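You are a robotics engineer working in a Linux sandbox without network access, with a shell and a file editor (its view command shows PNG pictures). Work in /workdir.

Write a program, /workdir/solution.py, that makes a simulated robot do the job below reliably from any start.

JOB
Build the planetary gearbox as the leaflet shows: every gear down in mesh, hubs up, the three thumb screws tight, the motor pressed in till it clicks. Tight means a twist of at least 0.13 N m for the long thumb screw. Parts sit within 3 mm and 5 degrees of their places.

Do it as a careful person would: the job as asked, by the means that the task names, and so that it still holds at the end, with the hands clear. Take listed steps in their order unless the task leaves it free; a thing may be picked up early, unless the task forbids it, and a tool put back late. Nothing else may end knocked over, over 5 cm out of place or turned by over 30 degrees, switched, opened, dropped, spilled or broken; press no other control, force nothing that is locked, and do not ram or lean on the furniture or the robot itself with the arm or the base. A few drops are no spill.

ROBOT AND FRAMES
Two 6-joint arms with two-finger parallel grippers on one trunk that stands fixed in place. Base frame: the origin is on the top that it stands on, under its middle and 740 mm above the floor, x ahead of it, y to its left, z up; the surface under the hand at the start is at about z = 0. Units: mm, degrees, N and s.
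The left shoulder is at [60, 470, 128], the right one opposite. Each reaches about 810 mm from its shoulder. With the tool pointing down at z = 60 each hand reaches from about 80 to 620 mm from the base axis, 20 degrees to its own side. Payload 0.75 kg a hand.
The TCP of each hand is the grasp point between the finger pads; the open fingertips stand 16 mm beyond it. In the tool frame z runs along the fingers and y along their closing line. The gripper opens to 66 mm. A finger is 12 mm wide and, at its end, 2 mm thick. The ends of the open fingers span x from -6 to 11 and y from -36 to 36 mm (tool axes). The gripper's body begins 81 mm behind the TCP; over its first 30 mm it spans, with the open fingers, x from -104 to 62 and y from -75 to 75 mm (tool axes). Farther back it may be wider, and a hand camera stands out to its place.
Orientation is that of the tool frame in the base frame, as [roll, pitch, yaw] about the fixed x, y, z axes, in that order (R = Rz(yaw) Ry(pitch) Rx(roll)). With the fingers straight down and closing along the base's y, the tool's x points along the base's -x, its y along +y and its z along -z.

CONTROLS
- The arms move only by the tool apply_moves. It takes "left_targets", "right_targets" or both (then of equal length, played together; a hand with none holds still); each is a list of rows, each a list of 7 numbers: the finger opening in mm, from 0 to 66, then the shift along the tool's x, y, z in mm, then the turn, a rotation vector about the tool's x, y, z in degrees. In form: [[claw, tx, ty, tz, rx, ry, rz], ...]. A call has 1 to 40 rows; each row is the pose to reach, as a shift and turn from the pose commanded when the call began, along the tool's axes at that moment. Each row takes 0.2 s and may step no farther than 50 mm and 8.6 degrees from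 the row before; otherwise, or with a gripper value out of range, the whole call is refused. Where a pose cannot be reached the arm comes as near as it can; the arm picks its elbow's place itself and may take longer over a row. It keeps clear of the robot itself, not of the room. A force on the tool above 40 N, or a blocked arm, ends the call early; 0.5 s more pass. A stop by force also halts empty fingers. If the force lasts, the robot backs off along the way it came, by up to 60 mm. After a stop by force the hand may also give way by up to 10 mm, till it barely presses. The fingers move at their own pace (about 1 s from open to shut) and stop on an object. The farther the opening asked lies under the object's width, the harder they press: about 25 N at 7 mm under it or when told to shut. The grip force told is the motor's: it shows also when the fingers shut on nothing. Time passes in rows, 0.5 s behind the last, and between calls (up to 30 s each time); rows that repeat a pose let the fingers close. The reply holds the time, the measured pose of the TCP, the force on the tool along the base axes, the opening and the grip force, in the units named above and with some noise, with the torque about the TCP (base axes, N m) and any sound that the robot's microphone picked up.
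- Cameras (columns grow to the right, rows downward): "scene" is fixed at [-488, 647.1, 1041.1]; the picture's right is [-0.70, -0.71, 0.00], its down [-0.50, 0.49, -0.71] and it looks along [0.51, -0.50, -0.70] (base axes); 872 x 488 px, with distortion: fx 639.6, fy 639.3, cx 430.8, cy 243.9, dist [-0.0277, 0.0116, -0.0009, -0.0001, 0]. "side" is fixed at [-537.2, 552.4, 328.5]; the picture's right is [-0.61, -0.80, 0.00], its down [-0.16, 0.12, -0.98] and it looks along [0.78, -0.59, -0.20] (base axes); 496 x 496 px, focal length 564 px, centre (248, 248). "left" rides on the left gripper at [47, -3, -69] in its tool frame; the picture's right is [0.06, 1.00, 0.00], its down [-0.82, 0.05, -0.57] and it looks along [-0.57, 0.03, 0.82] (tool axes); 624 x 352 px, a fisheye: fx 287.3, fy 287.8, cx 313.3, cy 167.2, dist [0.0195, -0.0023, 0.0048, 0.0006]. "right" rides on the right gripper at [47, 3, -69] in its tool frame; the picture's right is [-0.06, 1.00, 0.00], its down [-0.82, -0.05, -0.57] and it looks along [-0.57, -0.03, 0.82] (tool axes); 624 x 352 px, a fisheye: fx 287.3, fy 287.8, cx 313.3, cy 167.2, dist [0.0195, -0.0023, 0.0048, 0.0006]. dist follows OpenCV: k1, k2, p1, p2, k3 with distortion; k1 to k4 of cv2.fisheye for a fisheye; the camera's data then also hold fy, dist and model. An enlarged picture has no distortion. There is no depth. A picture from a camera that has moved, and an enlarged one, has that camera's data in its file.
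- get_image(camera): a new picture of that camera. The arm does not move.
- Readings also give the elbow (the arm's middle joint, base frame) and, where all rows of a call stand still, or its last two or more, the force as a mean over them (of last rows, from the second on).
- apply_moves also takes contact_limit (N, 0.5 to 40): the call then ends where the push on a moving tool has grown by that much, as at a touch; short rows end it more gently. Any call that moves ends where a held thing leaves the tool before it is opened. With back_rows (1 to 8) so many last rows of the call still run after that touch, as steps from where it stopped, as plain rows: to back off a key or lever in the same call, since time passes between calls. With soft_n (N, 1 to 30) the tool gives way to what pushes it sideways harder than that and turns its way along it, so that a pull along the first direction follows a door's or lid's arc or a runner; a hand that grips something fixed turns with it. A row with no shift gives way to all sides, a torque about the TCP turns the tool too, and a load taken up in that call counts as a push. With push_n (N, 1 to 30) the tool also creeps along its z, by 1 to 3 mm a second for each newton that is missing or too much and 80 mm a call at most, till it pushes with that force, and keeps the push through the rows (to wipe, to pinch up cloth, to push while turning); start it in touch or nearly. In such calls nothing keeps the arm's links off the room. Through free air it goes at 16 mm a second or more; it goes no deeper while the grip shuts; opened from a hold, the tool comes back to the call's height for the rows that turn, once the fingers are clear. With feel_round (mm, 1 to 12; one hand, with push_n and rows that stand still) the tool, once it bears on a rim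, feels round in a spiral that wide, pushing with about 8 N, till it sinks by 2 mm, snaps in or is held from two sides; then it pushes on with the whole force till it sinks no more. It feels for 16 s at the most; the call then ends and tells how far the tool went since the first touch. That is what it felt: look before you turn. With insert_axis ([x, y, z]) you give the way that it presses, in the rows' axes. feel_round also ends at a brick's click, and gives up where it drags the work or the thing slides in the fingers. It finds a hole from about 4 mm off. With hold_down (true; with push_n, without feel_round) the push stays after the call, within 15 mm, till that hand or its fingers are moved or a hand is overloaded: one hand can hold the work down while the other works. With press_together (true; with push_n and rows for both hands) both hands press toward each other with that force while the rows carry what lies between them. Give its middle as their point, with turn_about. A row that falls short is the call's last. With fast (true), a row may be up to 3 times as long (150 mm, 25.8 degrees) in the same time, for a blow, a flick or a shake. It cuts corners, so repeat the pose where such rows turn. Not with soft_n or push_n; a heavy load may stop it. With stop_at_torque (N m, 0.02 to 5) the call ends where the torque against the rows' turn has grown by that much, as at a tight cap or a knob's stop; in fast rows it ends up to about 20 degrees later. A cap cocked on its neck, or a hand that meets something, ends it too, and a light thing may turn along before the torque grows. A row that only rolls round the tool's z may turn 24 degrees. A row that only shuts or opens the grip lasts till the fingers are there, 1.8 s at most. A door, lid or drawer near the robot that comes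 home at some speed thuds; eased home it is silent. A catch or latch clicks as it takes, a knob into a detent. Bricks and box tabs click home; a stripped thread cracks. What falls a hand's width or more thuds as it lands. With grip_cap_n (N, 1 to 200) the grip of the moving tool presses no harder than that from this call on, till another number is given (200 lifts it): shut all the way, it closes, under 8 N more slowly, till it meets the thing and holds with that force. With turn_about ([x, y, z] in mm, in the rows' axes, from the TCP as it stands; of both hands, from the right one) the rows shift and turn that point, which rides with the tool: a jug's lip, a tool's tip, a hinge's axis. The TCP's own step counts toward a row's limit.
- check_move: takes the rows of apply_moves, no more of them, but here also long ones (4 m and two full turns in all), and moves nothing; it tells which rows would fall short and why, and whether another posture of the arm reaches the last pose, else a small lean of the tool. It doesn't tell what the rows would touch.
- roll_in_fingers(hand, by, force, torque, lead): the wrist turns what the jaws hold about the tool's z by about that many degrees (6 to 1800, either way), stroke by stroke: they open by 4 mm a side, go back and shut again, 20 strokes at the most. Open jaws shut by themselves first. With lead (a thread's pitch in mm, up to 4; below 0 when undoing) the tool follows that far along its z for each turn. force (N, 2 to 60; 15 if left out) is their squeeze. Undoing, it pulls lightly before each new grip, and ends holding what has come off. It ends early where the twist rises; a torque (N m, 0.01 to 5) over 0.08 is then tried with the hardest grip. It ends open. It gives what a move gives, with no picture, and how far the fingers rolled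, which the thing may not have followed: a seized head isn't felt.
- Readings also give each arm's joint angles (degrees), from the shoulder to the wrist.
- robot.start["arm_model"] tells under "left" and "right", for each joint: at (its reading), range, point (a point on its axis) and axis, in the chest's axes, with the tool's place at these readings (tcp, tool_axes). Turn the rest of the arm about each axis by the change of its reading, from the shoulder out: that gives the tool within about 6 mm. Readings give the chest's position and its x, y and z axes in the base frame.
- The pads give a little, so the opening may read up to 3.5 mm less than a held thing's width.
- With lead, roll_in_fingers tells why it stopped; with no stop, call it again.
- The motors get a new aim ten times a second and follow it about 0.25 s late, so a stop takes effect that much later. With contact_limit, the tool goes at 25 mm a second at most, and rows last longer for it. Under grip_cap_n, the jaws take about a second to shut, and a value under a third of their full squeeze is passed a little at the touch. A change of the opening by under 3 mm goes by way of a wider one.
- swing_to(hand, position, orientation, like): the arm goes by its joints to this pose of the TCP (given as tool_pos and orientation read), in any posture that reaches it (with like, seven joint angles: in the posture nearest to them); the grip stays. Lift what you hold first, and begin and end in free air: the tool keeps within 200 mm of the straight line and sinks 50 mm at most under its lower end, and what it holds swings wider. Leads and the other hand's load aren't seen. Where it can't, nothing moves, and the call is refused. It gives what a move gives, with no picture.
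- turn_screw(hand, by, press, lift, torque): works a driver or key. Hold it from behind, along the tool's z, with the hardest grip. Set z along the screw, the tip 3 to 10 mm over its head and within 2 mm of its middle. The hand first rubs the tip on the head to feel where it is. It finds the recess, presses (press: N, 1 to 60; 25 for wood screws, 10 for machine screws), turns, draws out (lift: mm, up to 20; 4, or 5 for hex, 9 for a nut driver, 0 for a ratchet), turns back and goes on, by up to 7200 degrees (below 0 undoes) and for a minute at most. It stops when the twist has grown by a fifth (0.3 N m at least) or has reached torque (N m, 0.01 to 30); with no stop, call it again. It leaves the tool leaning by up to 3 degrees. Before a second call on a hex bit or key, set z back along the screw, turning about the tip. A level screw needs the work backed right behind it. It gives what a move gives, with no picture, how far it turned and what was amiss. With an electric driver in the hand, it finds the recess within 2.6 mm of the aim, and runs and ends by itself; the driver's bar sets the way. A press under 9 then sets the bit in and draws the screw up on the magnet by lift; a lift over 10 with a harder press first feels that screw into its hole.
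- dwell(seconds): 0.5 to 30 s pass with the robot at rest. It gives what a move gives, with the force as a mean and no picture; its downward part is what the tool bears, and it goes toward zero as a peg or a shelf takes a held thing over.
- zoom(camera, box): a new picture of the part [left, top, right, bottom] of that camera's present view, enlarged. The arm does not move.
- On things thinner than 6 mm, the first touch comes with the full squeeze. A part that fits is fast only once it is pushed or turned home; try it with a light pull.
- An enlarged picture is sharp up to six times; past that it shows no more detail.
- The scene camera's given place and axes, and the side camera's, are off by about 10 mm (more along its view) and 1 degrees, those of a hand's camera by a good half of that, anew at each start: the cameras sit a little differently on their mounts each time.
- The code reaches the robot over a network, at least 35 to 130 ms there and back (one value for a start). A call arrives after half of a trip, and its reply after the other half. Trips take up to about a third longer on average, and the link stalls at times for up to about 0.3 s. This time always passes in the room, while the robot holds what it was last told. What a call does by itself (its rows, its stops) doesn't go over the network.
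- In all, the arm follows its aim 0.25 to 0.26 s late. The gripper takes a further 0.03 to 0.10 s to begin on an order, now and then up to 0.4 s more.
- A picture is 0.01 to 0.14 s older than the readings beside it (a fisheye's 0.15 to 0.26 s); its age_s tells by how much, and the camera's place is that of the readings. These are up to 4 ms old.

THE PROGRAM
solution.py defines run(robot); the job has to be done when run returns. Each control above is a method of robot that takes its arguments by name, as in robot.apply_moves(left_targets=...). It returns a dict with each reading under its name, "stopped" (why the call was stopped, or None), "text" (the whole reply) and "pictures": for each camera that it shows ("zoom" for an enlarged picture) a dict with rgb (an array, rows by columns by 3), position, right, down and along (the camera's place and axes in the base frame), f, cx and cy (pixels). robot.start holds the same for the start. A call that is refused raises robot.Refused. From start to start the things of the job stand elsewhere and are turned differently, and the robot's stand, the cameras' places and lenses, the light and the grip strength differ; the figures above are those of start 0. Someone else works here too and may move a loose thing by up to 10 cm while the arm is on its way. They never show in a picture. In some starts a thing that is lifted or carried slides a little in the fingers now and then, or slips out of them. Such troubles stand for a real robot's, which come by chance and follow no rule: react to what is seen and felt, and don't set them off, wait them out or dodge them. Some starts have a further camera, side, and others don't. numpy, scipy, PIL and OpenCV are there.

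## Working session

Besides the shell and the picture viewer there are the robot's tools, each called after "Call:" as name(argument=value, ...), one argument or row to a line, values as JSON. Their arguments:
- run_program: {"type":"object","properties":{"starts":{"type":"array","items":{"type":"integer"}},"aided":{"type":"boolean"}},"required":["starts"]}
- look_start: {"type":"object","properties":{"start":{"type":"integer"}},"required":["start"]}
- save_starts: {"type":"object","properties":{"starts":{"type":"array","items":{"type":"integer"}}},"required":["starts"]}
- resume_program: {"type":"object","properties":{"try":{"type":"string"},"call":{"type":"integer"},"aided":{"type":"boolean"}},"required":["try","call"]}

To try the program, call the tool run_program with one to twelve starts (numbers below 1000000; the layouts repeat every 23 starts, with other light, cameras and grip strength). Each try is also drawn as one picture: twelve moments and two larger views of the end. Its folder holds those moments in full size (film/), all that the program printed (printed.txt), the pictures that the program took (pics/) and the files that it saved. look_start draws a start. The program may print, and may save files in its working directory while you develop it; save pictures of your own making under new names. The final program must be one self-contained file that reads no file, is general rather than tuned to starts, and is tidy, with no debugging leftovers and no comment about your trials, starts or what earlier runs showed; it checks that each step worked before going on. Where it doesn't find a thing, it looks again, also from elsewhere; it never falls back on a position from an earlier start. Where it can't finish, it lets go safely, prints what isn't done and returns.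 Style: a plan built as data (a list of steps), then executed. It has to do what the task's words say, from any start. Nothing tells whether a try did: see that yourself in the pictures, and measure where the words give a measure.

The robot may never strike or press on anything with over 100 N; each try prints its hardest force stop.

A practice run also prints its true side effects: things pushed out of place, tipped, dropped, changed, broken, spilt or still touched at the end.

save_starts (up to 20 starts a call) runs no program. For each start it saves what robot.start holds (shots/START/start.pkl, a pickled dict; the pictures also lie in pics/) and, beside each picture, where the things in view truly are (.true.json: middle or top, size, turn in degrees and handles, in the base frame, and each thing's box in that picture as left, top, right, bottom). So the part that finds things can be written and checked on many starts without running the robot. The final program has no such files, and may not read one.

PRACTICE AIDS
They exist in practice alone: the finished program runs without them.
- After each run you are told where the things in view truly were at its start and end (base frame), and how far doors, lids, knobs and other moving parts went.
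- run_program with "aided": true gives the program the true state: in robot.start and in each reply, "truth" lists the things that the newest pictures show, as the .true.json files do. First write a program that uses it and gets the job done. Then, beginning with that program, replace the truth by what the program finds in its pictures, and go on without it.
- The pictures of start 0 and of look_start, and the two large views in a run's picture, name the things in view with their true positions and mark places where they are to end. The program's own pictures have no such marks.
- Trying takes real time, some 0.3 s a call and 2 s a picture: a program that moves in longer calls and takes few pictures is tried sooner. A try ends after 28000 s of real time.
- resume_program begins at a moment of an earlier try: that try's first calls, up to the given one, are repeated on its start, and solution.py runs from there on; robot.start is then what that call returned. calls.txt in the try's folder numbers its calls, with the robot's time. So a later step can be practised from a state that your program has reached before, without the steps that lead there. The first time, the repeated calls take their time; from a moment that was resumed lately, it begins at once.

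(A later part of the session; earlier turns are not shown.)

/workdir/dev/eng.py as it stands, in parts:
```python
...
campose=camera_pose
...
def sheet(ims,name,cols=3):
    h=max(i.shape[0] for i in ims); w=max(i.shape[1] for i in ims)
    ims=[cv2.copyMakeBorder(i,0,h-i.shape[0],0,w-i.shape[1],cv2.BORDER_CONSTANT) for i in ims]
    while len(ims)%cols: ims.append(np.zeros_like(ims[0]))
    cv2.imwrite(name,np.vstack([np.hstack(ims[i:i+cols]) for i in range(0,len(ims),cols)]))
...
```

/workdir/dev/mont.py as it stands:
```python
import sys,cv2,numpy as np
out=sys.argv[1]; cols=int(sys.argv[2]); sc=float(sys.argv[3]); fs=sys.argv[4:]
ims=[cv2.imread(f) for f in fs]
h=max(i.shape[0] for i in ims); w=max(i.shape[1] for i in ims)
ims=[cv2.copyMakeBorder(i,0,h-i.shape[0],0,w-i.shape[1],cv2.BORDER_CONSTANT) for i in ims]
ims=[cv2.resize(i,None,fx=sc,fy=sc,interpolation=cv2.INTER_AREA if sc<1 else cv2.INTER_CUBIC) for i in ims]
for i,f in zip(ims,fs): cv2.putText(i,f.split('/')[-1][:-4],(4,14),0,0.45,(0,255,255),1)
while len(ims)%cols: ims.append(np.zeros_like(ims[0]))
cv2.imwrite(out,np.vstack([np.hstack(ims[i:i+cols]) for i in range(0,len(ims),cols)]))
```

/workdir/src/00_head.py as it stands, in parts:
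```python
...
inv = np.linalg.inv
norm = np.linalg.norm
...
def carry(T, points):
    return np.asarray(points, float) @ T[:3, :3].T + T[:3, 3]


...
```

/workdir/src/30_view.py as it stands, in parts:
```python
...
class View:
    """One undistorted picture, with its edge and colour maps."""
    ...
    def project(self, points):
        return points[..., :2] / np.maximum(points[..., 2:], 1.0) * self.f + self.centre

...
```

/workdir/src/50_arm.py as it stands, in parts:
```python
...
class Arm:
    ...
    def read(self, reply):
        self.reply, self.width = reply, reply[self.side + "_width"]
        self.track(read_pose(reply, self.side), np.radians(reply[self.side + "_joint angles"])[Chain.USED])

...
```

```bash
cd /workdir && for s in 0 1 7; do grep -A22 " survey " runs/012_start$s/log.txt | cut -c1-110 | head -22; done; cat dev/models.py dev/metro.py
```

```text
[63 118s]   survey 
      stand [197.26  -6.49  -0.04] yaw -5.1 tilt [0. 0.]
      green carrier [100.14 228.63  10.44] yaw -0.7 tilt [ 0.25 -0.05]
      ring gear [227.54 168.96  10.67] yaw -0.7 tilt [0.24 0.01]
      sun gear [141.23 138.    10.64] yaw 29.3 tilt [ 0.19 -0.19]
      blue carrier [101.38 328.96  10.69] yaw -0.7 tilt [ 0.34 -0.02]
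      ring gear [229.3  305.42  10.87] yaw -0.7 tilt [ 0.28 -0.06]
      bearing [ 78.82 138.22  10.83] yaw 1.4 tilt [-0.46 -0.36]
      planet gear [ 114.33 -265.68   10.15] yaw 24.8 tilt [-0.52  0.31]
      planet gear [ 123.13 -147.      9.43] yaw 10.6 tilt [0.2 0.2]
      planet gear [ 118.83 -206.2     9.74] yaw 17.5 tilt [-0.42  0.26]
      lid [ 224.37 -190.71    9.24] yaw -4.6 tilt [ 0.02 -0.08]
      motor [ 238.48 -306.25   33.03] yaw 85.2 tilt [-0.12  0.49]
      thumb screw [ 176.39 -365.6    10.9 ] yaw -4.9 tilt [-0.94  0.73]
      planet gear [  58.42 -202.12   10.94] yaw -12.9 tilt [ 0.33 -0.06]
      planet gear [  53.72 -261.15    7.1 ] yaw -5.9 tilt [0.62 0.2 ]
      thumb screw [ 113.64 -359.56   11.1 ] yaw 8.1 tilt [0.73 0.88]
      planet gear [  63.73 -141.38    7.46] yaw 10.4 tilt [0.61 0.06]
[63 118s] ===== 0 the bearing into the stand
[64 122s]   travel right to [ 200. -320.  205.] yaw 0 miss [-1.22 -1.5  -1.01]
[67 128s]   travel left to [ 78.8  138.25  40.83] yaw -14 miss [-0.14  0.6   0.56]
[68 128s]       fit bearing: 0.62 n424 paint 1.0 d [-0.46 -0.93 -0.69] [0.67 0.15 0.03] chi 1.3 f1634 0.1s
[64 121s]   survey 
      stand [159.57   4.99  -0.02] yaw -8.5 tilt [ 0.   -0.01]
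      green carrier [ 89.27 231.15   9.52] yaw 0.3 tilt [ 0.02 -0.03]
      ring gear [217.74 173.73  10.26] yaw 0.4 tilt [0.04 0.01]
      sun gear [132.14 141.31  10.97] yaw 0.3 tilt [ 0.02 -0.13]
      blue carrier [ 88.91 330.44   9.6 ] yaw 0.3 tilt [-0.16  0.13]
      ring gear [217.28 309.08   9.98] yaw 0.3 tilt [-0.07 -0.07]
      bearing [ 70.29 141.31  10.14] yaw -0.1 tilt [-0.4  -0.33]
      planet gear [ 120.5  -249.08   10.55] yaw -0.6 tilt [-0.25 -0.14]
      planet gear [ 119.98 -189.47    9.75] yaw -7.7 tilt [-0.29 -0.  ]
      planet gear [ 119.91 -129.73   11.31] yaw 15.4 tilt [-0.39 -0.46]
      lid [ 223.95 -164.93    9.85] yaw 0.3 tilt [ 0.18 -0.24]
      motor [ 248.13 -278.5    35.09] yaw 0.3 tilt [ 0.09 -0.43]
      thumb screw [ 192.16 -344.06   11.9 ] yaw 0.2 tilt [0.29 0.19]
      thumb screw [ 131.52 -343.43   12.46] yaw 0.2 tilt [ 0.72 -0.13]
      planet gear [  60.1  -191.33   11.3 ] yaw 22.3 tilt [ 0.31 -0.37]
      planet gear [  60.49 -251.08   11.58] yaw -0.7 tilt [-0.62 -0.32]
      planet gear [  59.55 -131.06   10.24] yaw -14.7 tilt [-0.26 -0.36]
[64 121s] ===== 0 the bearing into the stand
[65 125s]   travel right to [ 200. -320.  205.] yaw 0 miss [-0.56 -0.36 -1.17]
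[68 131s]   travel left to [ 70.27 141.34  40.14] yaw -15 miss [0.23 0.2  0.37]
[69 131s]       fit bearing: 0.69 n422 paint 1.0 d [ 0.65  0.3  -0.52] [ 0.55 -0.02  0.04] chi 0.9 f1634 0.1s
[60 119s]   survey 
      stand [129.39  -6.43  -0.03] yaw 1.5 tilt [ 0. -0.]
      ring gear [170.5  173.38   9.78] yaw -0.2 tilt [0.06 0.  ]
      sun gear [ 85.44 141.63   9.94] yaw -0.2 tilt [ 0.05 -1.5 ]
      motor [298.48 122.93  44.48] yaw 1.7 tilt [0.34 0.47]
      ring gear [171.02 309.95   9.86] yaw -0.2 tilt [ 0.2  -0.02]
      blue carrier [ 43.07 331.6   10.49] yaw -0.1 tilt [ 0.15 -0.06]
      green carrier [ 42.75 231.38   9.98] yaw -0.1 tilt [-0.12 -0.03]
      bearing [ 22.6  141.58   9.88] yaw -0.7 tilt [-0.1   0.08]
      lid [ 174.31 -165.1    10.08] yaw -1.5 tilt [0.58 0.25]
      thumb screw [ 139.1  -341.37   11.28] yaw 11.1 tilt [ 1.92 -0.83]
      planet gear [  10.22 -185.95   14.24] yaw 20.5 tilt [ 0.58 -0.06]
      planet gear [  69.53 -186.9    12.54] yaw -9.9 tilt [0.22 0.59]
      thumb screw [  16.89 -339.07   12.43] yaw -1.4 tilt [ 1.17 -1.73]
      planet gear [   7.93 -244.63   12.53] yaw 27.7 tilt [-0.11  0.32]
      planet gear [  67.48 -246.6    11.79] yaw -2.5 tilt [-0.76 -0.22]
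[60 119s] ===== 0 the bearing into the stand
[61 124s]   travel right to [ 200. -320.  205.] yaw 0 miss [-1.02 -0.86 -1.09]
[64 130s]   travel left to [ 22.6  141.59  39.88] yaw -16 miss [ 0.03  0.01 -0.05]
[65 130s]       fit bearing: 0.70 n423 paint 1.0 d [-1.2  -0.46  0.32] [ 0.19 -0.24 -0.06] chi 0.9 f1634 0.1s
[65 130s]   resight [ 21.58 141.28  10.16] yaw -0.8 tilt [-0.   -0.06]
[66 133s]   arrive   miss [ 0.71 -0.45 -0.07] turn [0.01 0.02 0.19] F [ 0.13 -0.04  2.24]
COLOURS={}
THIRDS=(0,120,240)
D={
'stand':dict(px=65,py=70,pz=10,pc=5,R=58,zd=35,boss=18,zb=40,pock=15,pock2=14.2,zp2=39.2,zf=36,hole=7.2,L=48,cb=6,cb2=5.3,zc=32,th=3.5),
'ring':dict(R=42,root=38.6,L=48,leg=8,H=28,z0=20,cb=6,cb2=5.3,zc2=27.2,zc=25,th=3.5,zl=3),
'bearing':dict(R=14,Rc=13.4,zc=7.4,H=8,so=12,si=8,bc=6.6,b=6.05,z0=0.6),
'carrier':dict(R=29,t=5,L=24,pin=3,pt=2,hp=15,hp2=13.5,hc=8,hc2=6.5),
'planet':dict(hub=7,H=17,bc=3.6,b=3.15,zb=16.5,root=9,zt=8,tip=13.2,tw=.45,mid=11.5,mw=1.25,zm=6,zl=2),
'sun':dict(hub=7,H=30,bc=4,b=2.7,zb=28.5,root=9,zt=8,tip=13.4,tw=.45,mid=11.5,mw=1.25,zm=6,zl=2),
'lid':dict(L=48,zp=37,zp0=31,h=3.6,mid=37.5,leg=8,fo=24.5,fm=22.6,fi=21.5,H=45,zi=43.5,c=11.5,cx=56.5,cy=3,dx=54.5,dy=6.5),
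'motor':dict(a=21,c=17,at=20.5,ct=16.8,z1=-.6,z2=-8,z3=-32,z4=-40,h=15.5,hr=3,cr=4.3),
'screw':dict(R=8.7,z1=-14,sh=3,z2=-20,L=-107),
}
def stand(d):
    s=Shape(2.0,360)
    px,py,c=d['px'],d['py'],d['pc']
    for sg in (-1,1):
        s.line([sg*px,c-py,d['pz']],[sg*px,py-c,d['pz']]); s.line([c-px,sg*py,d['pz']],[px-c,sg*py,d['pz']])
    s.circle(d['R'],d['zd']); s.tube(d['R'],d['zd']-4,d['zd'],bore=d['hole'],sides=False)
    s.spacing=1.2
    s.circle(d['boss'],d['zb']); s.circle(d['boss'],d['zd']); s.circle(d['pock'],d['zb']);s.circle(d['pock2'],d['zp2']);s.circle(d['pock2'],d['zf']); s.circle(d['hole'],d['zf'])
    s.tube(d['boss'],d['zd'],d['zb']-.8,bore=d['pock2'],sides=False)
    for a in THIRDS:
        at=polar(d['L'],a); s.circle(d['cb'],d['zd'],at)
    return s
def ring(d):
    s=Shape(1.3,120)
    s.tube(d['R'],d['z0'],d['H'],bore=d['root'],sides=False)
    for a in THIRDS:
        at=polar(d['L'],a)
        s.circle(d['R'],d['H'],arc=(a+8,a+112)); s.circle(d['R'],d['z0'],arc=(a+8,a+112))
        s.circle(d['leg'],d['H'],at,arc=(a-135,a+135)); s.circle(d['cb'],d['H'],at); s.circle(d['leg'],d['zl'],at)
        s.circle(d['cb2'],d['zc2'],at)
        s.tube(d['leg'],d['zl'],d['H']-1,at=at)
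    for a in range(5,360,10): s.circle(d['root'],d['H'],arc=(a-2,a+2))
    return s
def bearing(d):
    s=Shape(1.0)
    for r,z in ((d['R'],d['zc']),(d['Rc'],d['H']),(d['so'],d['H']),(d['si'],d['H']),(d['bc'],d['H']),(d['b'],d['zc']),(d['R'],d['z0'])): s.circle(r,z)
    s.tube(d['R'],0,d['zc'],bore=d['b'])
    return s
def carrier(d):
    s=Shape(1.2,120)
    s.circle(d['R'],0); s.circle(d['R'],-d['t']); s.tube(d['R'],-d['t'],0,sides=False)
    s.spacing=.7
    for at,h,h2 in [(polar(d['L'],a+60),d['hp'],d['hp2']) for a in THIRDS]+[((0,0),d['hc'],d['hc2'])]:
        s.circle(d['pt'],h,at); s.circle(d['pin'],h2,at); s.tube(d['pin'],0,h2,at=at)
    return s
def gear(d):
    s=Shape(.6,30)
    s.circle(d['hub'],d['H']); s.circle(d['bc'],d['H']); s.circle(d['b'],d['zb']); s.circle(d['hub'],d['zt'])
    s.tube(d['hub'],d['zt'],d['H']-.5,bore=d['b']); s.tube(d['root'],0,d['zt'],sides=False)
    for a in range(0,360,30):
        T=flat(yaw=a); s.circle(d['root'],d['zt'],arc=(a+9,a+21))
        pts=[[r,sg*w,z] for sg in (-1,1) for r,w in ((8.5,1.3),(d['mid'],d['mw']),(d['tip'],d['tw'])) for z in (d['zl'],d['zm'])]
        s.block(carry(T,pts))
        for sg in (-1,1):
            for z in (d['zm'],d['zl']): s.line(*carry(T,[[d['mid'],sg*d['mw'],z],[d['tip'],sg*d['tw'],z]]))
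            s.line(*carry(T,[[d['mid'],sg*d['mw'],d['zm']],[d['root']+.5,sg*1.3,d['zm']]]))
        s.line(*carry(T,[[d['tip'],0,d['zl']],[d['tip'],0,d['zm']]]))
    return s
planet=sun=gear
def sq(a): return [(a,a),(-a,a),(-a,-a),(a,-a)]
def lid(d):
    s=Shape(1.5,360)
    c=[]
    for a in THIRDS:
        c+=[tuple(carry(flat(yaw=a),[x,y,0])[:2]) for x,y in ((d['dx'],-d['dy']),(d['cx'],-d['cy']),(d['cx'],d['cy']),(d['dx'],d['dy']))]+[polar(d['mid'],a+60)]
    s.outline(c,d['zp']); s.outline(c,d['zp0']); s.prism(c,d['zp0'],d['zp'])
    s.outline(sq(d['fo']),d['H']); s.outline(sq(d['fm']),d['H']); s.outline(sq(d['fi']),d['zi']); s.outline(sq(d['fo']),d['zp']);s.outline(sq(d['fi']),d['zp'])
    for a in range(0,360,90): s.prism([carry(flat(yaw=a),[x,y,0])[:2] for x in (d['fi'],d['fo']) for y in (-d['fo'],d['fo'])],d['zp'],d['zi'])
    s.spacing=1
    s.circle(d['c'],d['zp'])
    for a in THIRDS:
        at=polar(d['L'],a); s.circle(d['h'],d['zp'],at); s.tube(d['leg'],3,d['zp0'],at=at); s.circle(d['leg'],3,at)
    return s
def octo(a,c): return [tuple(carry(flat(yaw=k),[a,y,0])[:2]) for k in range(0,360,90) for y in (-c,c)]
def motor(d):
    s=Shape(1.2,90)
    s.outline(octo(d['at'],d['ct']),0)
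    for z in ('z1','z2','z3','z4'): s.outline(octo(d['a'],d['c']),d[z])
    s.prism(octo(d['a'],d['c']),d['z4'],d['z1'])
    s.spacing=.7
    s.circle(d['cr'],0)
    for at in sq(d['h']): s.circle(d['hr'],0,at)
    return s
exec(open('/workdir/dev/eng.py').read()); exec(open('/workdir/dev/models.py').read())
name=sys.argv[1]; fixed=sys.argv[2].split(',')
try: D.update({k:{**D[k],**v} for k,v in json.load(open('dev/dims.json')).items()})
except FileNotFoundError: pass
d=dict(D[name]); build=globals()[name]
for a in sys.argv[3:]: k,v=a.split('='); d[k]=float(v)
views=[]
for st in (1,2):
    tr={}
    for t in json.load(open(f'shots/{st}/pics/000_scene.true.json'))['things']: tr.setdefault(t['name'].split()[0],[]).append(t)
    key={'stand':[('stand','gearbox',0,0)],'ring':[('ring','orange',1,9)],'bearing':[('bearing','wide',0,9)],'carrier':[('blue','blue',0,42),('green','green',0,34)],'planet':[('planet','yellow',0,9)],'sun':[('sun','red',0,9)],'lid':[('lid','grey',0,9)],'motor':[('motor','grey',0,75)]}[name]
    for fn,k,i,z in key:
        t=tr[k][i]; W=flat(*t['centre'][:2],z,t['yaw']+90)
        if name in('ring','lid'): W=W@flat(-8)
        if name=='motor': W=W@flat(-5,-115)
        fs=glob.glob(f'runs/007_start{st}/h_{fn}?.pkl')+glob.glob(f'runs/007_start{st}/s[cd]_{fn}.pkl')
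        if name=='stand': fs+=glob.glob(f'runs/007_start{st}/st_[LR][0247].pkl')
        for f in sorted(fs):
            p=pickle.load(open(f,'rb')); v=View(p); T=inv(campose(p))@W; s=build(d)
            hand='T' in p
            yaws=np.arange(0,30,5) if s.period==30 else (-6,-3,0,3,6)
            gs=[]
            for k2 in ((.9,.93,.96,1,1.04,1.08,1.12) if hand else (.98,1,1.02)):
                for y in yaws:
                    G=T@flat(yaw=y); G[:3,3]*=k2; gs.append(G)
            cov=spread(15,3 if hand else 1,5 if s.period else .01)
            fits=[v.fit(s,T@flat(yaw=yaw_of(inv(T)@G)) if 0 else G,cov,reaches=(12,7,4,3)) for G in v.slide(s,gs,130,step=3,keep=5)]
            b=max(fits,key=lambda f:f.score); views.append([f,v,b.T,b.score,T,cov])
sc=np.array([x[3] for x in views]); print([(x[0][14:-4],round(x[3],2)) for x in views])
views=[x for x in views if x[3]>.6*sc.max()]
keys=[k for k in d if k not in fixed]; d0=dict(d)
for it,width in enumerate([3,3,2.5,2,2,1.5,1.5,1.2,1,1,.8,.8,.8]):
    s=build(d); ss=[build({**d,k:d[k]+1e-5}) for k in keys]; n=len(keys)
    H=np.zeros((n+6*len(views),)*2); g=np.zeros(len(H)); H[:n,:n]=np.eye(n)/.3**2; g[:n]=0
    for j,x in enumerate(views):
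        v,T=x[1],x[2]; idx,P,t=v.samples(s,T,()); px,nn,_=v.normals(T,P,t); off,w=v.candidates(px,nn,8); J=v.slopes(T,P,nn)
        eye=inv(T)[:3,3]; Jd=np.array([(((q.edges(eye)[0][idx]-P)/1e-5)*J[:,:3]).sum(1) if len(q.edges(eye)[0])==len(s.edges(eye)[0]) else np.zeros(len(P)) for q in ss]).T
        near=w*np.exp(-.5*(off/width)**2); tot=near.sum(1); tr_=1/(tot+.15)/width**2
        A=np.zeros((len(P),len(H))); A[:,:n]=Jd; A[:,n+6*j:n+6*j+6]=J
        H+=A.T@(A*(tr_*tot)[:,None]); g+=A.T@(tr_*(near*off).sum(1))
        K=inv(x[5]); H[n+6*j:n+6*j+6,n+6*j:n+6*j+6]+=K
        x[3]=(w*np.exp(-.5*off**2)).max(1).mean()
    dx=np.linalg.solve(H,g)*1.3
    for i,k in enumerate(keys): d[k]+=dx[i]
    for j,x in enumerate(views): x[2]=x[2]@twist(dx[n+6*j:n+6*j+6])
sd=np.sqrt(np.diag(inv(H)))
print({k:(round(float(d[k]),2),round(float(sd[i]),2)) for i,k in enumerate(keys)})
print([(x[0][14:-4],round(float(x[3]),2),round(float(norm(x[2][:3,3])/norm(x[4][:3,3])),3)) for x in views])
try: al=json.load(open('dev/dims.json'))
except FileNotFoundError: al={}
al[name]={k:round(float(v),3) for k,v in d.items()}; json.dump(al,open('dev/dims.json','w'))
s=build(d); hv=[x for x in views if 'h_' in x[0] or 'st_' in x[0]]; fv=[x for x in views if x not in hv]
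sheet([overlay(x[1],[(s,x[2],())],sc=700/x[1].size[1])[:,max(0,int((x[1].size[0]/x[1].size[1]-1)*350)):][:,:700] for x in hv[:1]+hv[-1:]+fv[:1]],f'view/o_{name}.png')
```

View /workdir/start0/pics/000_scene.png

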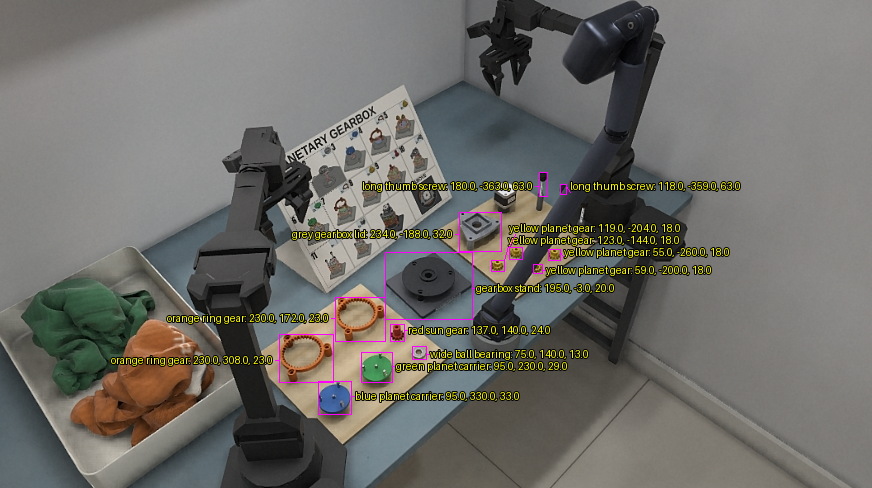

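```bash
cd /workdir && python3 -c "
import json
for s in (0,1,7):
  d=json.load(open(f'shots/{s}/pics/000_scene.true.json'))
  print({k:v for k,v in d.items() if k!='things'})
  for t in d['things']:
    if any(w in t['name'] for w in ('screw','motor','lid','stand')): print(s,t)
"; ls runs/007_start1 | tr '\n' ' '; ls runs/012_start1/pics | head -3; tail -30 runs/012_start1/log.txt | cut -c1-170
```

```text
{'time_s': 0.0}
0 {'name': 'gearbox stand', 'centre': [195.0, -3.0, 20.0], 'size': [140.0, 130.0, 40.0], 'yaw': -95.0, 'tilt': 0, 'foot_top_z': [0.0, 40.0], 'box': [385, 252, 472, 319]}
0 {'name': 'grey gearbox lid', 'centre': [234.0, -188.0, 32.0], 'size': [100.0, 94.0, 45.0], 'yaw': -94.0, 'tilt': 0, 'foot_top_z': [9.0, 54.0], 'box': [459, 212, 501, 251]}
0 {'name': 'long thumb screw', 'centre': [180.0, -363.0, 63.0], 'size': [18.0, 18.0, 107.0], 'yaw': -94.0, 'tilt': 2, 'foot_top_z': [9.0, 116.0], 'box': [539, 172, 547, 196]}
0 {'name': 'long thumb screw', 'centre': [118.0, -359.0, 63.0], 'size': [18.0, 18.0, 107.0], 'yaw': -94.0, 'tilt': 0, 'foot_top_z': [9.0, 116.0], 'box': [560, 184, 566, 194]}
{'time_s': 0.0}
1 {'name': 'gearbox stand', 'centre': [164.0, 3.0, 20.0], 'size': [140.0, 130.0, 40.0], 'yaw': -99.0, 'tilt': 0, 'foot_top_z': [0.0, 40.0], 'box': [413, 201, 521, 295]}
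1 {'name': 'grey gearbox lid', 'centre': [237.0, -168.0, 32.0], 'size': [100.0, 94.0, 45.0], 'yaw': -90.0, 'tilt': 0, 'foot_top_z': [9.0, 54.0], 'box': [479, 139, 532, 191]}
1 {'name': 'long thumb screw', 'centre': [195.0, -348.0, 63.0], 'size': [18.0, 18.0, 107.0], 'yaw': -90.0, 'tilt': 0, 'foot_top_z': [9.0, 116.0], 'box': [575, 82, 589, 111]}
1 {'name': 'long thumb screw', 'centre': [133.0, -348.0, 63.0], 'size': [18.0, 18.0, 107.0], 'yaw': -90.0, 'tilt': 0, 'foot_top_z': [9.0, 116.0], 'box': [602, 98, 618, 128]}
{'time_s': 0.0}
7 {'name': 'gearbox stand', 'centre': [133.0, -7.0, 20.0], 'size': [140.0, 130.0, 40.0], 'yaw': -88.0, 'tilt': 0, 'foot_top_z': [0.0, 40.0], 'box': [418, 233, 502, 307]}
7 {'name': 'grey gearbox lid', 'centre': [188.0, -167.0, 32.0], 'size': [100.0, 94.0, 45.0], 'yaw': -91.0, 'tilt': 0, 'foot_top_z': [9.0, 54.0], 'box': [491, 297, 543, 347]}
7 {'name': 'long thumb screw', 'centre': [142.0, -346.0, 63.0], 'size': [18.0, 18.0, 107.0], 'yaw': -91.0, 'tilt': 0, 'foot_top_z': [9.0, 116.0], 'box': [549, 385, 564, 405]}
7 {'name': 'long thumb screw', 'centre': [80.0, -345.0, 63.0], 'size': [18.0, 18.0, 107.0], 'yaw': -91.0, 'tilt': 0, 'foot_top_z': [9.0, 116.0], 'box': [518, 400, 531, 419]}
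calls.txt film film.png fingerL0.pkl fingerL0.png fingerL20.pkl fingerL20.png fingerL40.pkl fingerL40.png fingerL66.pkl fingerL66.png fingerR0.pkl fingerR0.png fingerR20.pkl fingerR20.png fingerR40.pkl fingerR40.png fingerR66.pkl fingerR66.png h_bearing0.pkl h_bearing0.png h_bearing1.pkl h_bearing1.png h_blue0.pkl h_blue0.png h_blue1.pkl h_blue1.png h_green0.pkl h_green0.png h_green1.pkl h_green1.png h_lid0.pkl h_lid0.png h_lid1.pkl h_lid1.png h_motor0.pkl h_motor0.png h_motor1.pkl h_motor1.png h_planet0.pkl h_planet0.png h_planet1.pkl h_planet1.png h_ring0.pkl h_ring0.png h_ring1.pkl h_ring1.png h_screw0.pkl h_screw0.png h_screw1.pkl h_screw1.png h_sun0.pkl h_sun0.png h_sun1.pkl h_sun1.png left_log.pkl pics printed.txt sc_bearing.pkl sc_bearing.png sc_blue.pkl sc_blue.png sc_green.pkl sc_green.png sc_lid.pkl sc_lid.png sc_motor.pkl sc_motor.png sc_planet.pkl sc_planet.png sc_ring.pkl sc_ring.png sc_screw.pkl sc_screw.png sc_stand.pkl sc_stand.png sc_sun.pkl sc_sun.png sd_bearing.pkl sd_bearing.png sd_blue.pkl sd_blue.png sd_green.pkl sd_green.png sd_lid.pkl sd_lid.png sd_motor.pkl sd_motor.png sd_planet.pkl sd_planet.png sd_ring.pkl sd_ring.png sd_screw.pkl sd_screw.png sd_stand.pkl sd_stand.png sd_sun.pkl sd_sun.png solution.py st_B0.pkl st_B0.png st_B1.pkl st_B1.png st_B2.pkl st_B2.png st_B3.pkl st_B3.png st_B4.pkl st_B4.png st_B5.pkl st_B5.png st_B6.pkl st_B6.png st_B7.pkl st_B7.png st_L0.pkl st_L0.png st_L1.pkl st_L1.png st_L2.pkl st_L2.png st_L3.pkl st_L3.png st_L4.pkl st_L4.png st_L5.pkl st_L5.png st_L6.pkl st_L6.png st_L7.pkl st_L7.png st_L8.pkl st_L8.png st_R0.pkl st_R0.png st_R1.pkl st_R1.png st_R2.pkl st_R2.png st_R3.pkl st_R3.png st_R4.pkl st_R4.png st_R5.pkl st_R5.png st_R6.pkl st_R6.png st_R7.pkl st_R7.png st_R8.pkl st_R8.png st_R9.pkl st_R9.png st_desc00.pkl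 st_desc00.png st_desc03.pkl st_desc03.png st_desc06.pkl st_desc06.png st_desc09.pkl st_desc09.png st_desc12.pkl st_desc12.png 000_left.json
000_left.png
000_right.json
[388 682s]       fit ring gear: 0.68 n144 paint 1.0 d [0.08 0.3  0.44] [0.05 0.09 0.14] chi 1.5 f684 0.1s
[388 682s]       fit green carrier: 0.00 n0 paint 1.0 d [-0.  0.  0.] [ 0.  0. -0.] chi 0.0 f684 0.0s
[388 682s]       fit ring gear: 0.66 n74 paint 1.0 d [-0.26 -0.06  0.05] [-0.03  0.03 -0.09] chi 1.5 f684 0.0s
[388 682s]       fit blue carrier: 0.00 n0 paint 1.0 d [-0.  0.  0.] [-0. -0. -0.] chi 0.0 f684 0.0s
[388 682s]       fit stand: 0.86 n141 paint 1.0 d [-0.12 -0.08  0.39] [-0.01 -0.04  0.04] chi 1.1 f684 0.0s
[389 684s]   arrive   miss [-0.49 -0.15 -2.42] turn [-0.21  0.04  0.06] F [0.12 1.35 1.5 ]
[390 687s]   arrive   miss [ 2.22 -0.62  1.28] turn [-0.21  0.04 -0.31] F [0.12 0.62 1.8 ]
[391 689s]   arrive   miss [-1.39  0.42 -2.27] turn [0.03 0.1  0.58] F [0.44 1.34 0.82]
[392 692s]   arrive   miss [ 0.45 -0.41  0.11] turn [ 0.08 -0.01 -0.5 ] F [-0.24 -0.4   0.93]
[393 694s]   arrive   miss [-0.7   0.47  2.12] turn [ 0.28 -0.15  0.41] F [0.07 0.56 1.71]
[394 696s]   arrive   miss [ 0.99 -0.34 -0.93] turn [-0.17  0.25 -0.39] F [0.32 0.94 1.56]
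[395 699s]   arrive   miss [-0.73 -0.22 -0.26] turn [-0.21 -0.05  0.31] F [0.31 1.37 1.36]
[395 699s]   offset lid [-0.63 -0.44  6.24] tilt 0.2 turn 0.3
[396 701s]   sink 8.7 tips [160.18   5.21 118.31] F [0.3  0.84 8.84]
[397 701s]       fit lid: 0.60 n824 paint 1.0 d [-0.09 -0.    0.03] [-0.03  0.11 -0.02] chi 0.2 f457 0.1s
[397 701s]   inspect width 47.7 tips in part [-0.1   0.03 36.38] [ -2.51   0.11 -52.38] yaw -0.0 tilt [0.22 0.17]
[398 701s]       fit ring gear: 0.63 n126 paint 1.0 d [-0.38  0.06 -0.14] [-0.02  0.05  0.13] chi 0.9 f646 0.1s
[398 701s]       fit green carrier: 0.00 n0 paint 1.0 d [-0.  0.  0.] [0. 0. 0.] chi 0.0 f646 0.0s
[398 701s]       fit ring gear: 0.63 n30 paint 1.0 d [ 0.28 -0.1  -0.24] [-0.03  0.06 -0.21] chi 2.2 f646 0.0s
[398 701s]       fit blue carrier: 0.00 n0 paint 1.0 d [-0.  0.  0.] [ 0.  0. -0.] chi 0.0 f646 0.0s
[398 701s]       fit stand: 0.85 n143 paint 1.0 d [ 0.29 -0.05  0.45] [ 0.02 -0.1   0.06] chi 2.4 f646 0.0s
[398 701s]   offset lid [-0.18  0.41  0.22] tilt 0.1 turn 0.4
[399 704s]   grip (56.7,) width 56.7 force 0.0 tips [160.5    5.31 118.33] F [-0.55 -3.62 -1.47]
[401 706s]       fit lid: 0.62 n876 paint 1.0 d [-0.09  0.22  0.39] [-0.01  0.12 -0.15] chi 0.6 f576 0.7s
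[401 706s]       fit ring gear: 0.62 n125 paint 0.8 d [-0.38  0.31  0.44] [ 0.06  0.02 -0.01] chi 1.2 f576 0.1s
[401 706s]       fit green carrier: 0.00 n0 paint 1.0 d [0. 0. 0.] [ 0.  0. -0.] chi 0.0 f576 0.0s
[401 706s]       fit ring gear: 0.72 n46 paint 1.0 d [ 0.   -0.11 -0.13] [-0.03  0.07 -0.04] chi 0.9 f576 0.0s
[401 706s]       fit blue carrier: 0.00 n0 paint 1.0 d [ 0. -0.  0.] [-0. -0.  0.] chi 0.0 f576 0.0s
[401 706s]       fit stand: 0.82 n158 paint 1.0 d [ 0.08  0.21 -0.28] [ 0.25 -0.04  0.04] chi 2.3 f576 0.0s
[401 706s]   offset lid [0.   0.34 0.51] tilt 0.1 turn 0.2
```

```bash
cd /workdir && python3 dev/mont.py view/m1.png 3 0.6 runs/007_start1/{h_screw0,h_screw1,sc_screw,sd_screw,h_motor1,sd_motor}.png; python3 -c "
import cv2; print(cv2.imread('/workdir/view/m1.png').shape)"; ls runs/00[3-6]* -d; ls runs/003_start2 | head -30; ls runs/004_start0 | head -30
```

```text
(748, 1569, 3)
runs/003_start2
runs/004_start0
runs/005_start0
runs/005_start1
runs/005_start2
runs/006_start0
runs/006_start1
calls.txt
film
film.png
leaf.png
leaf1.png
leaf2.png
leaf3.png
leaf4.png
leaf5.png
leftboard.png
lid.png
pics
planets.png
printed.txt
screws.png
solution.py
stand.png
calls.txt
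film
film.png
pics
printed.txt
solution.py
```

View /workdir/view/m1.png

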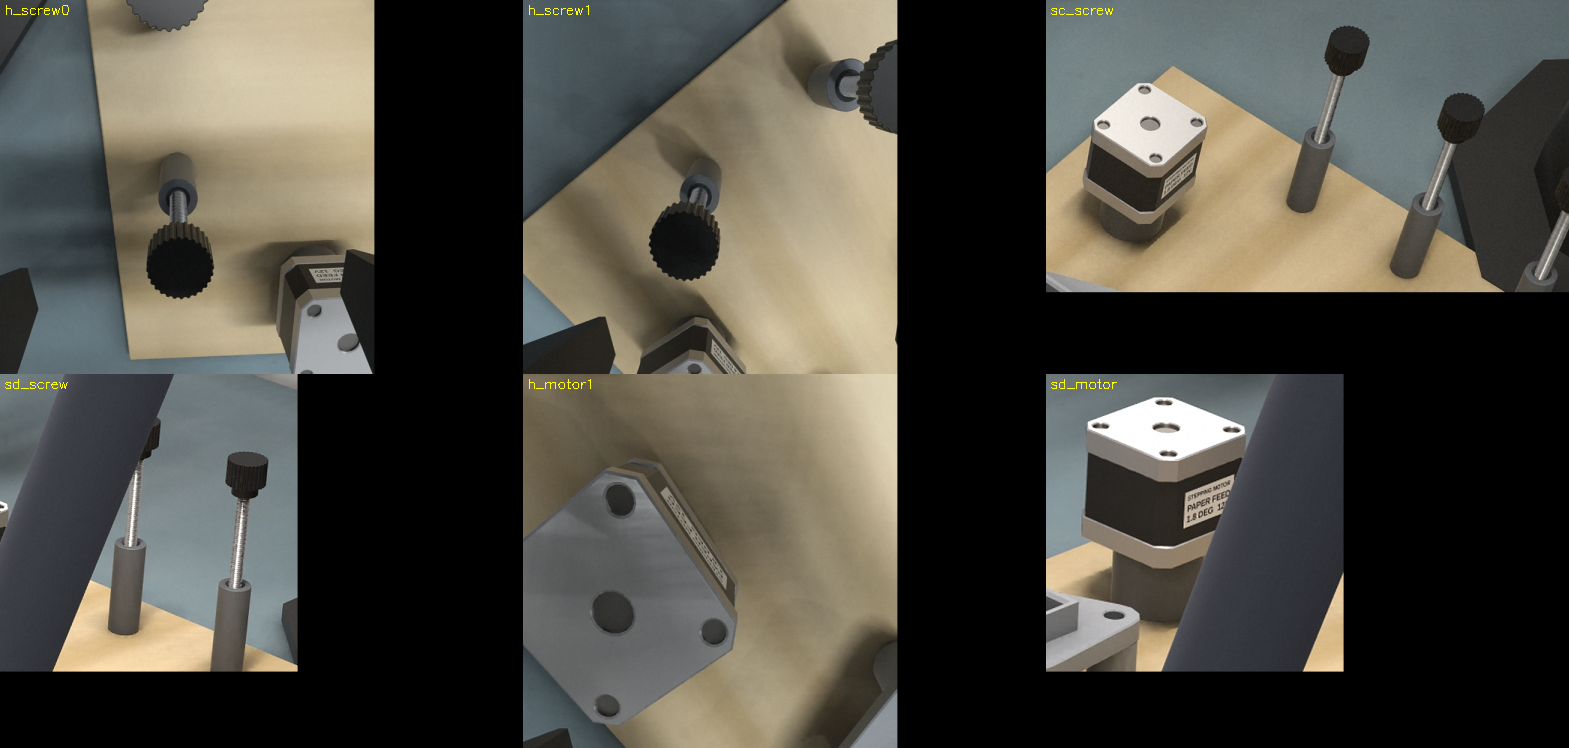

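```bash
cd /workdir && python3 dev/mont.py view/m1.png 2 0.9 runs/003_start2/{leaf,leaf3,leaf4,leaf5}.png; python3 -c "
import cv2; print(cv2.imread('/workdir/view/m1.png').shape)"
```

```text
(876, 1570, 3)
```

View /workdir/view/m1.png

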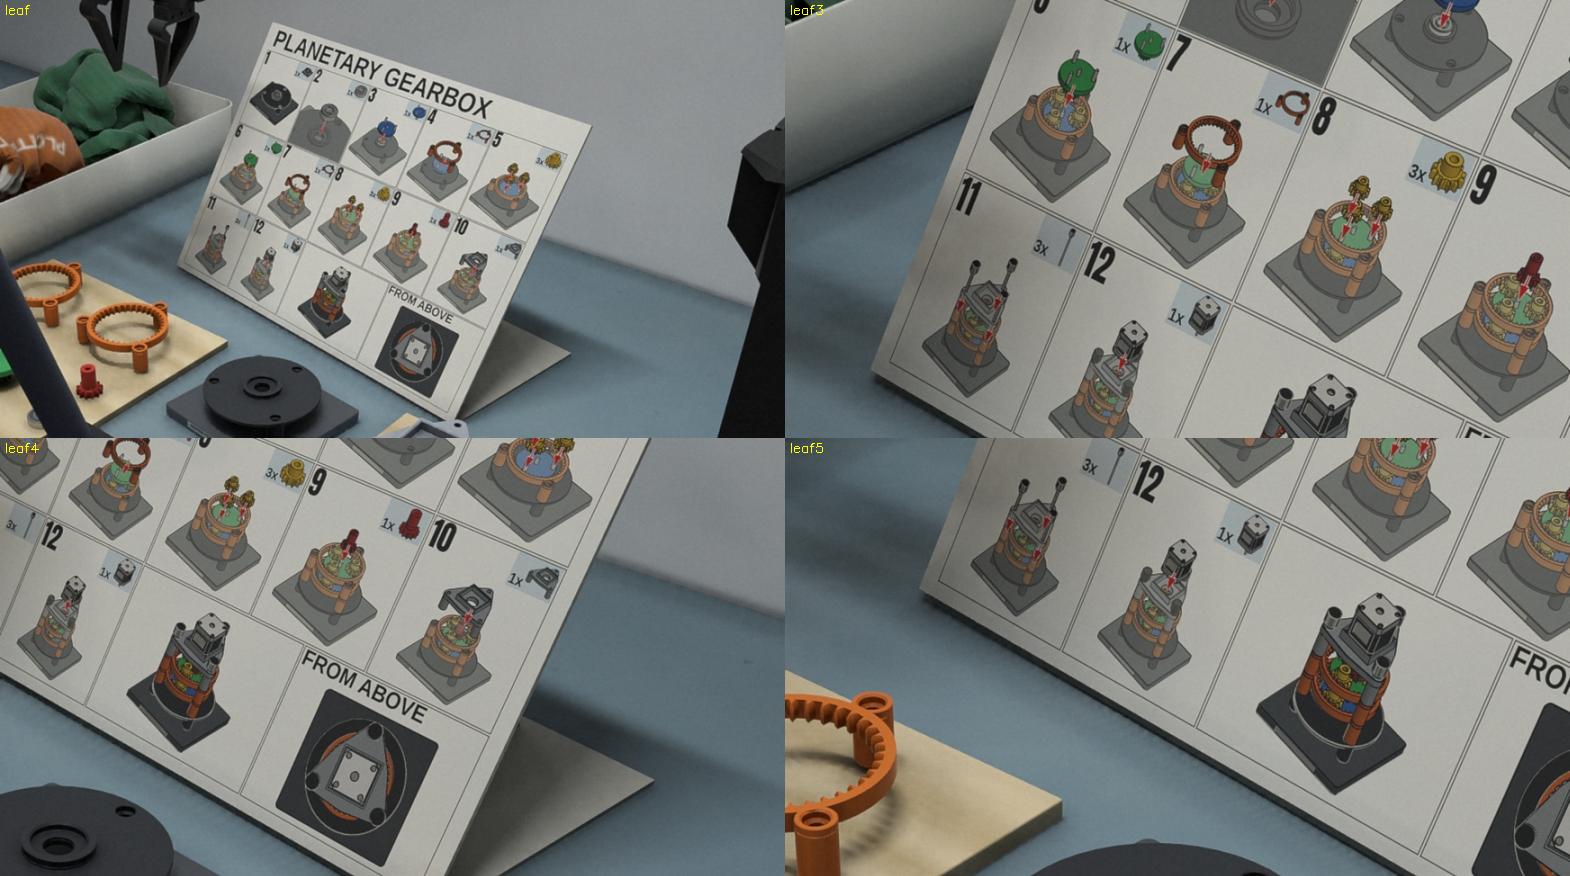

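```bash
cd /workdir && cat > /tmp/s1.py <<'E'
exec(open('/workdir/dev/eng.py').read())
ims=[]
for st,nm in ((1,'sd'),(2,'sd')):
    p=pickle.load(open(f'runs/007_start{st}/{nm}_screw.pkl','rb')); v=View(p); C=campose(p)
    tr=[t for t in json.load(open(f'shots/{st}/pics/000_scene.true.json'))['things'] if 'screw' in t['name']]
    for t in tr:
        a=v.project(carry(inv(C),[[*t['centre'][:2],9],[*t['centre'][:2],116]])); d=carry(inv(C),t['centre'])
        print(st,t['centre'],a.ravel(),'px/mm',v.f/d[2], 'elev',np.degrees(math.asin((C[2,3]-100)/norm(d))))
    im=(255*(v.rgb/255)**.55).astype('uint8')[...,::-1]
    ims.append(cv2.resize(im,None,fx=2,fy=2,interpolation=cv2.INTER_CUBIC))
sheet(ims,'view/m1.png',2)
E
python3 /tmp/s1.py
```

```text
1 [195.0, -348.0, 63.0] [233.6  421.1  262.78  73.46] px/mm 3.5427826519355907 elev 21.7340956428753
1 [133.0, -348.0, 63.0] [405.19 493.44 440.95 137.91] px/mm 3.646039268736339 elev 22.268735271144752
2 [209.0, -362.0, 63.0] [263.35 430.6  232.32  63.86] px/mm 3.5400733979944885 elev 12.1794480288956
2 [147.0, -361.0, 63.0] [473.36 397.73 448.5   39.95] px/mm 3.4466908644755754 elev 12.006496975273418
```

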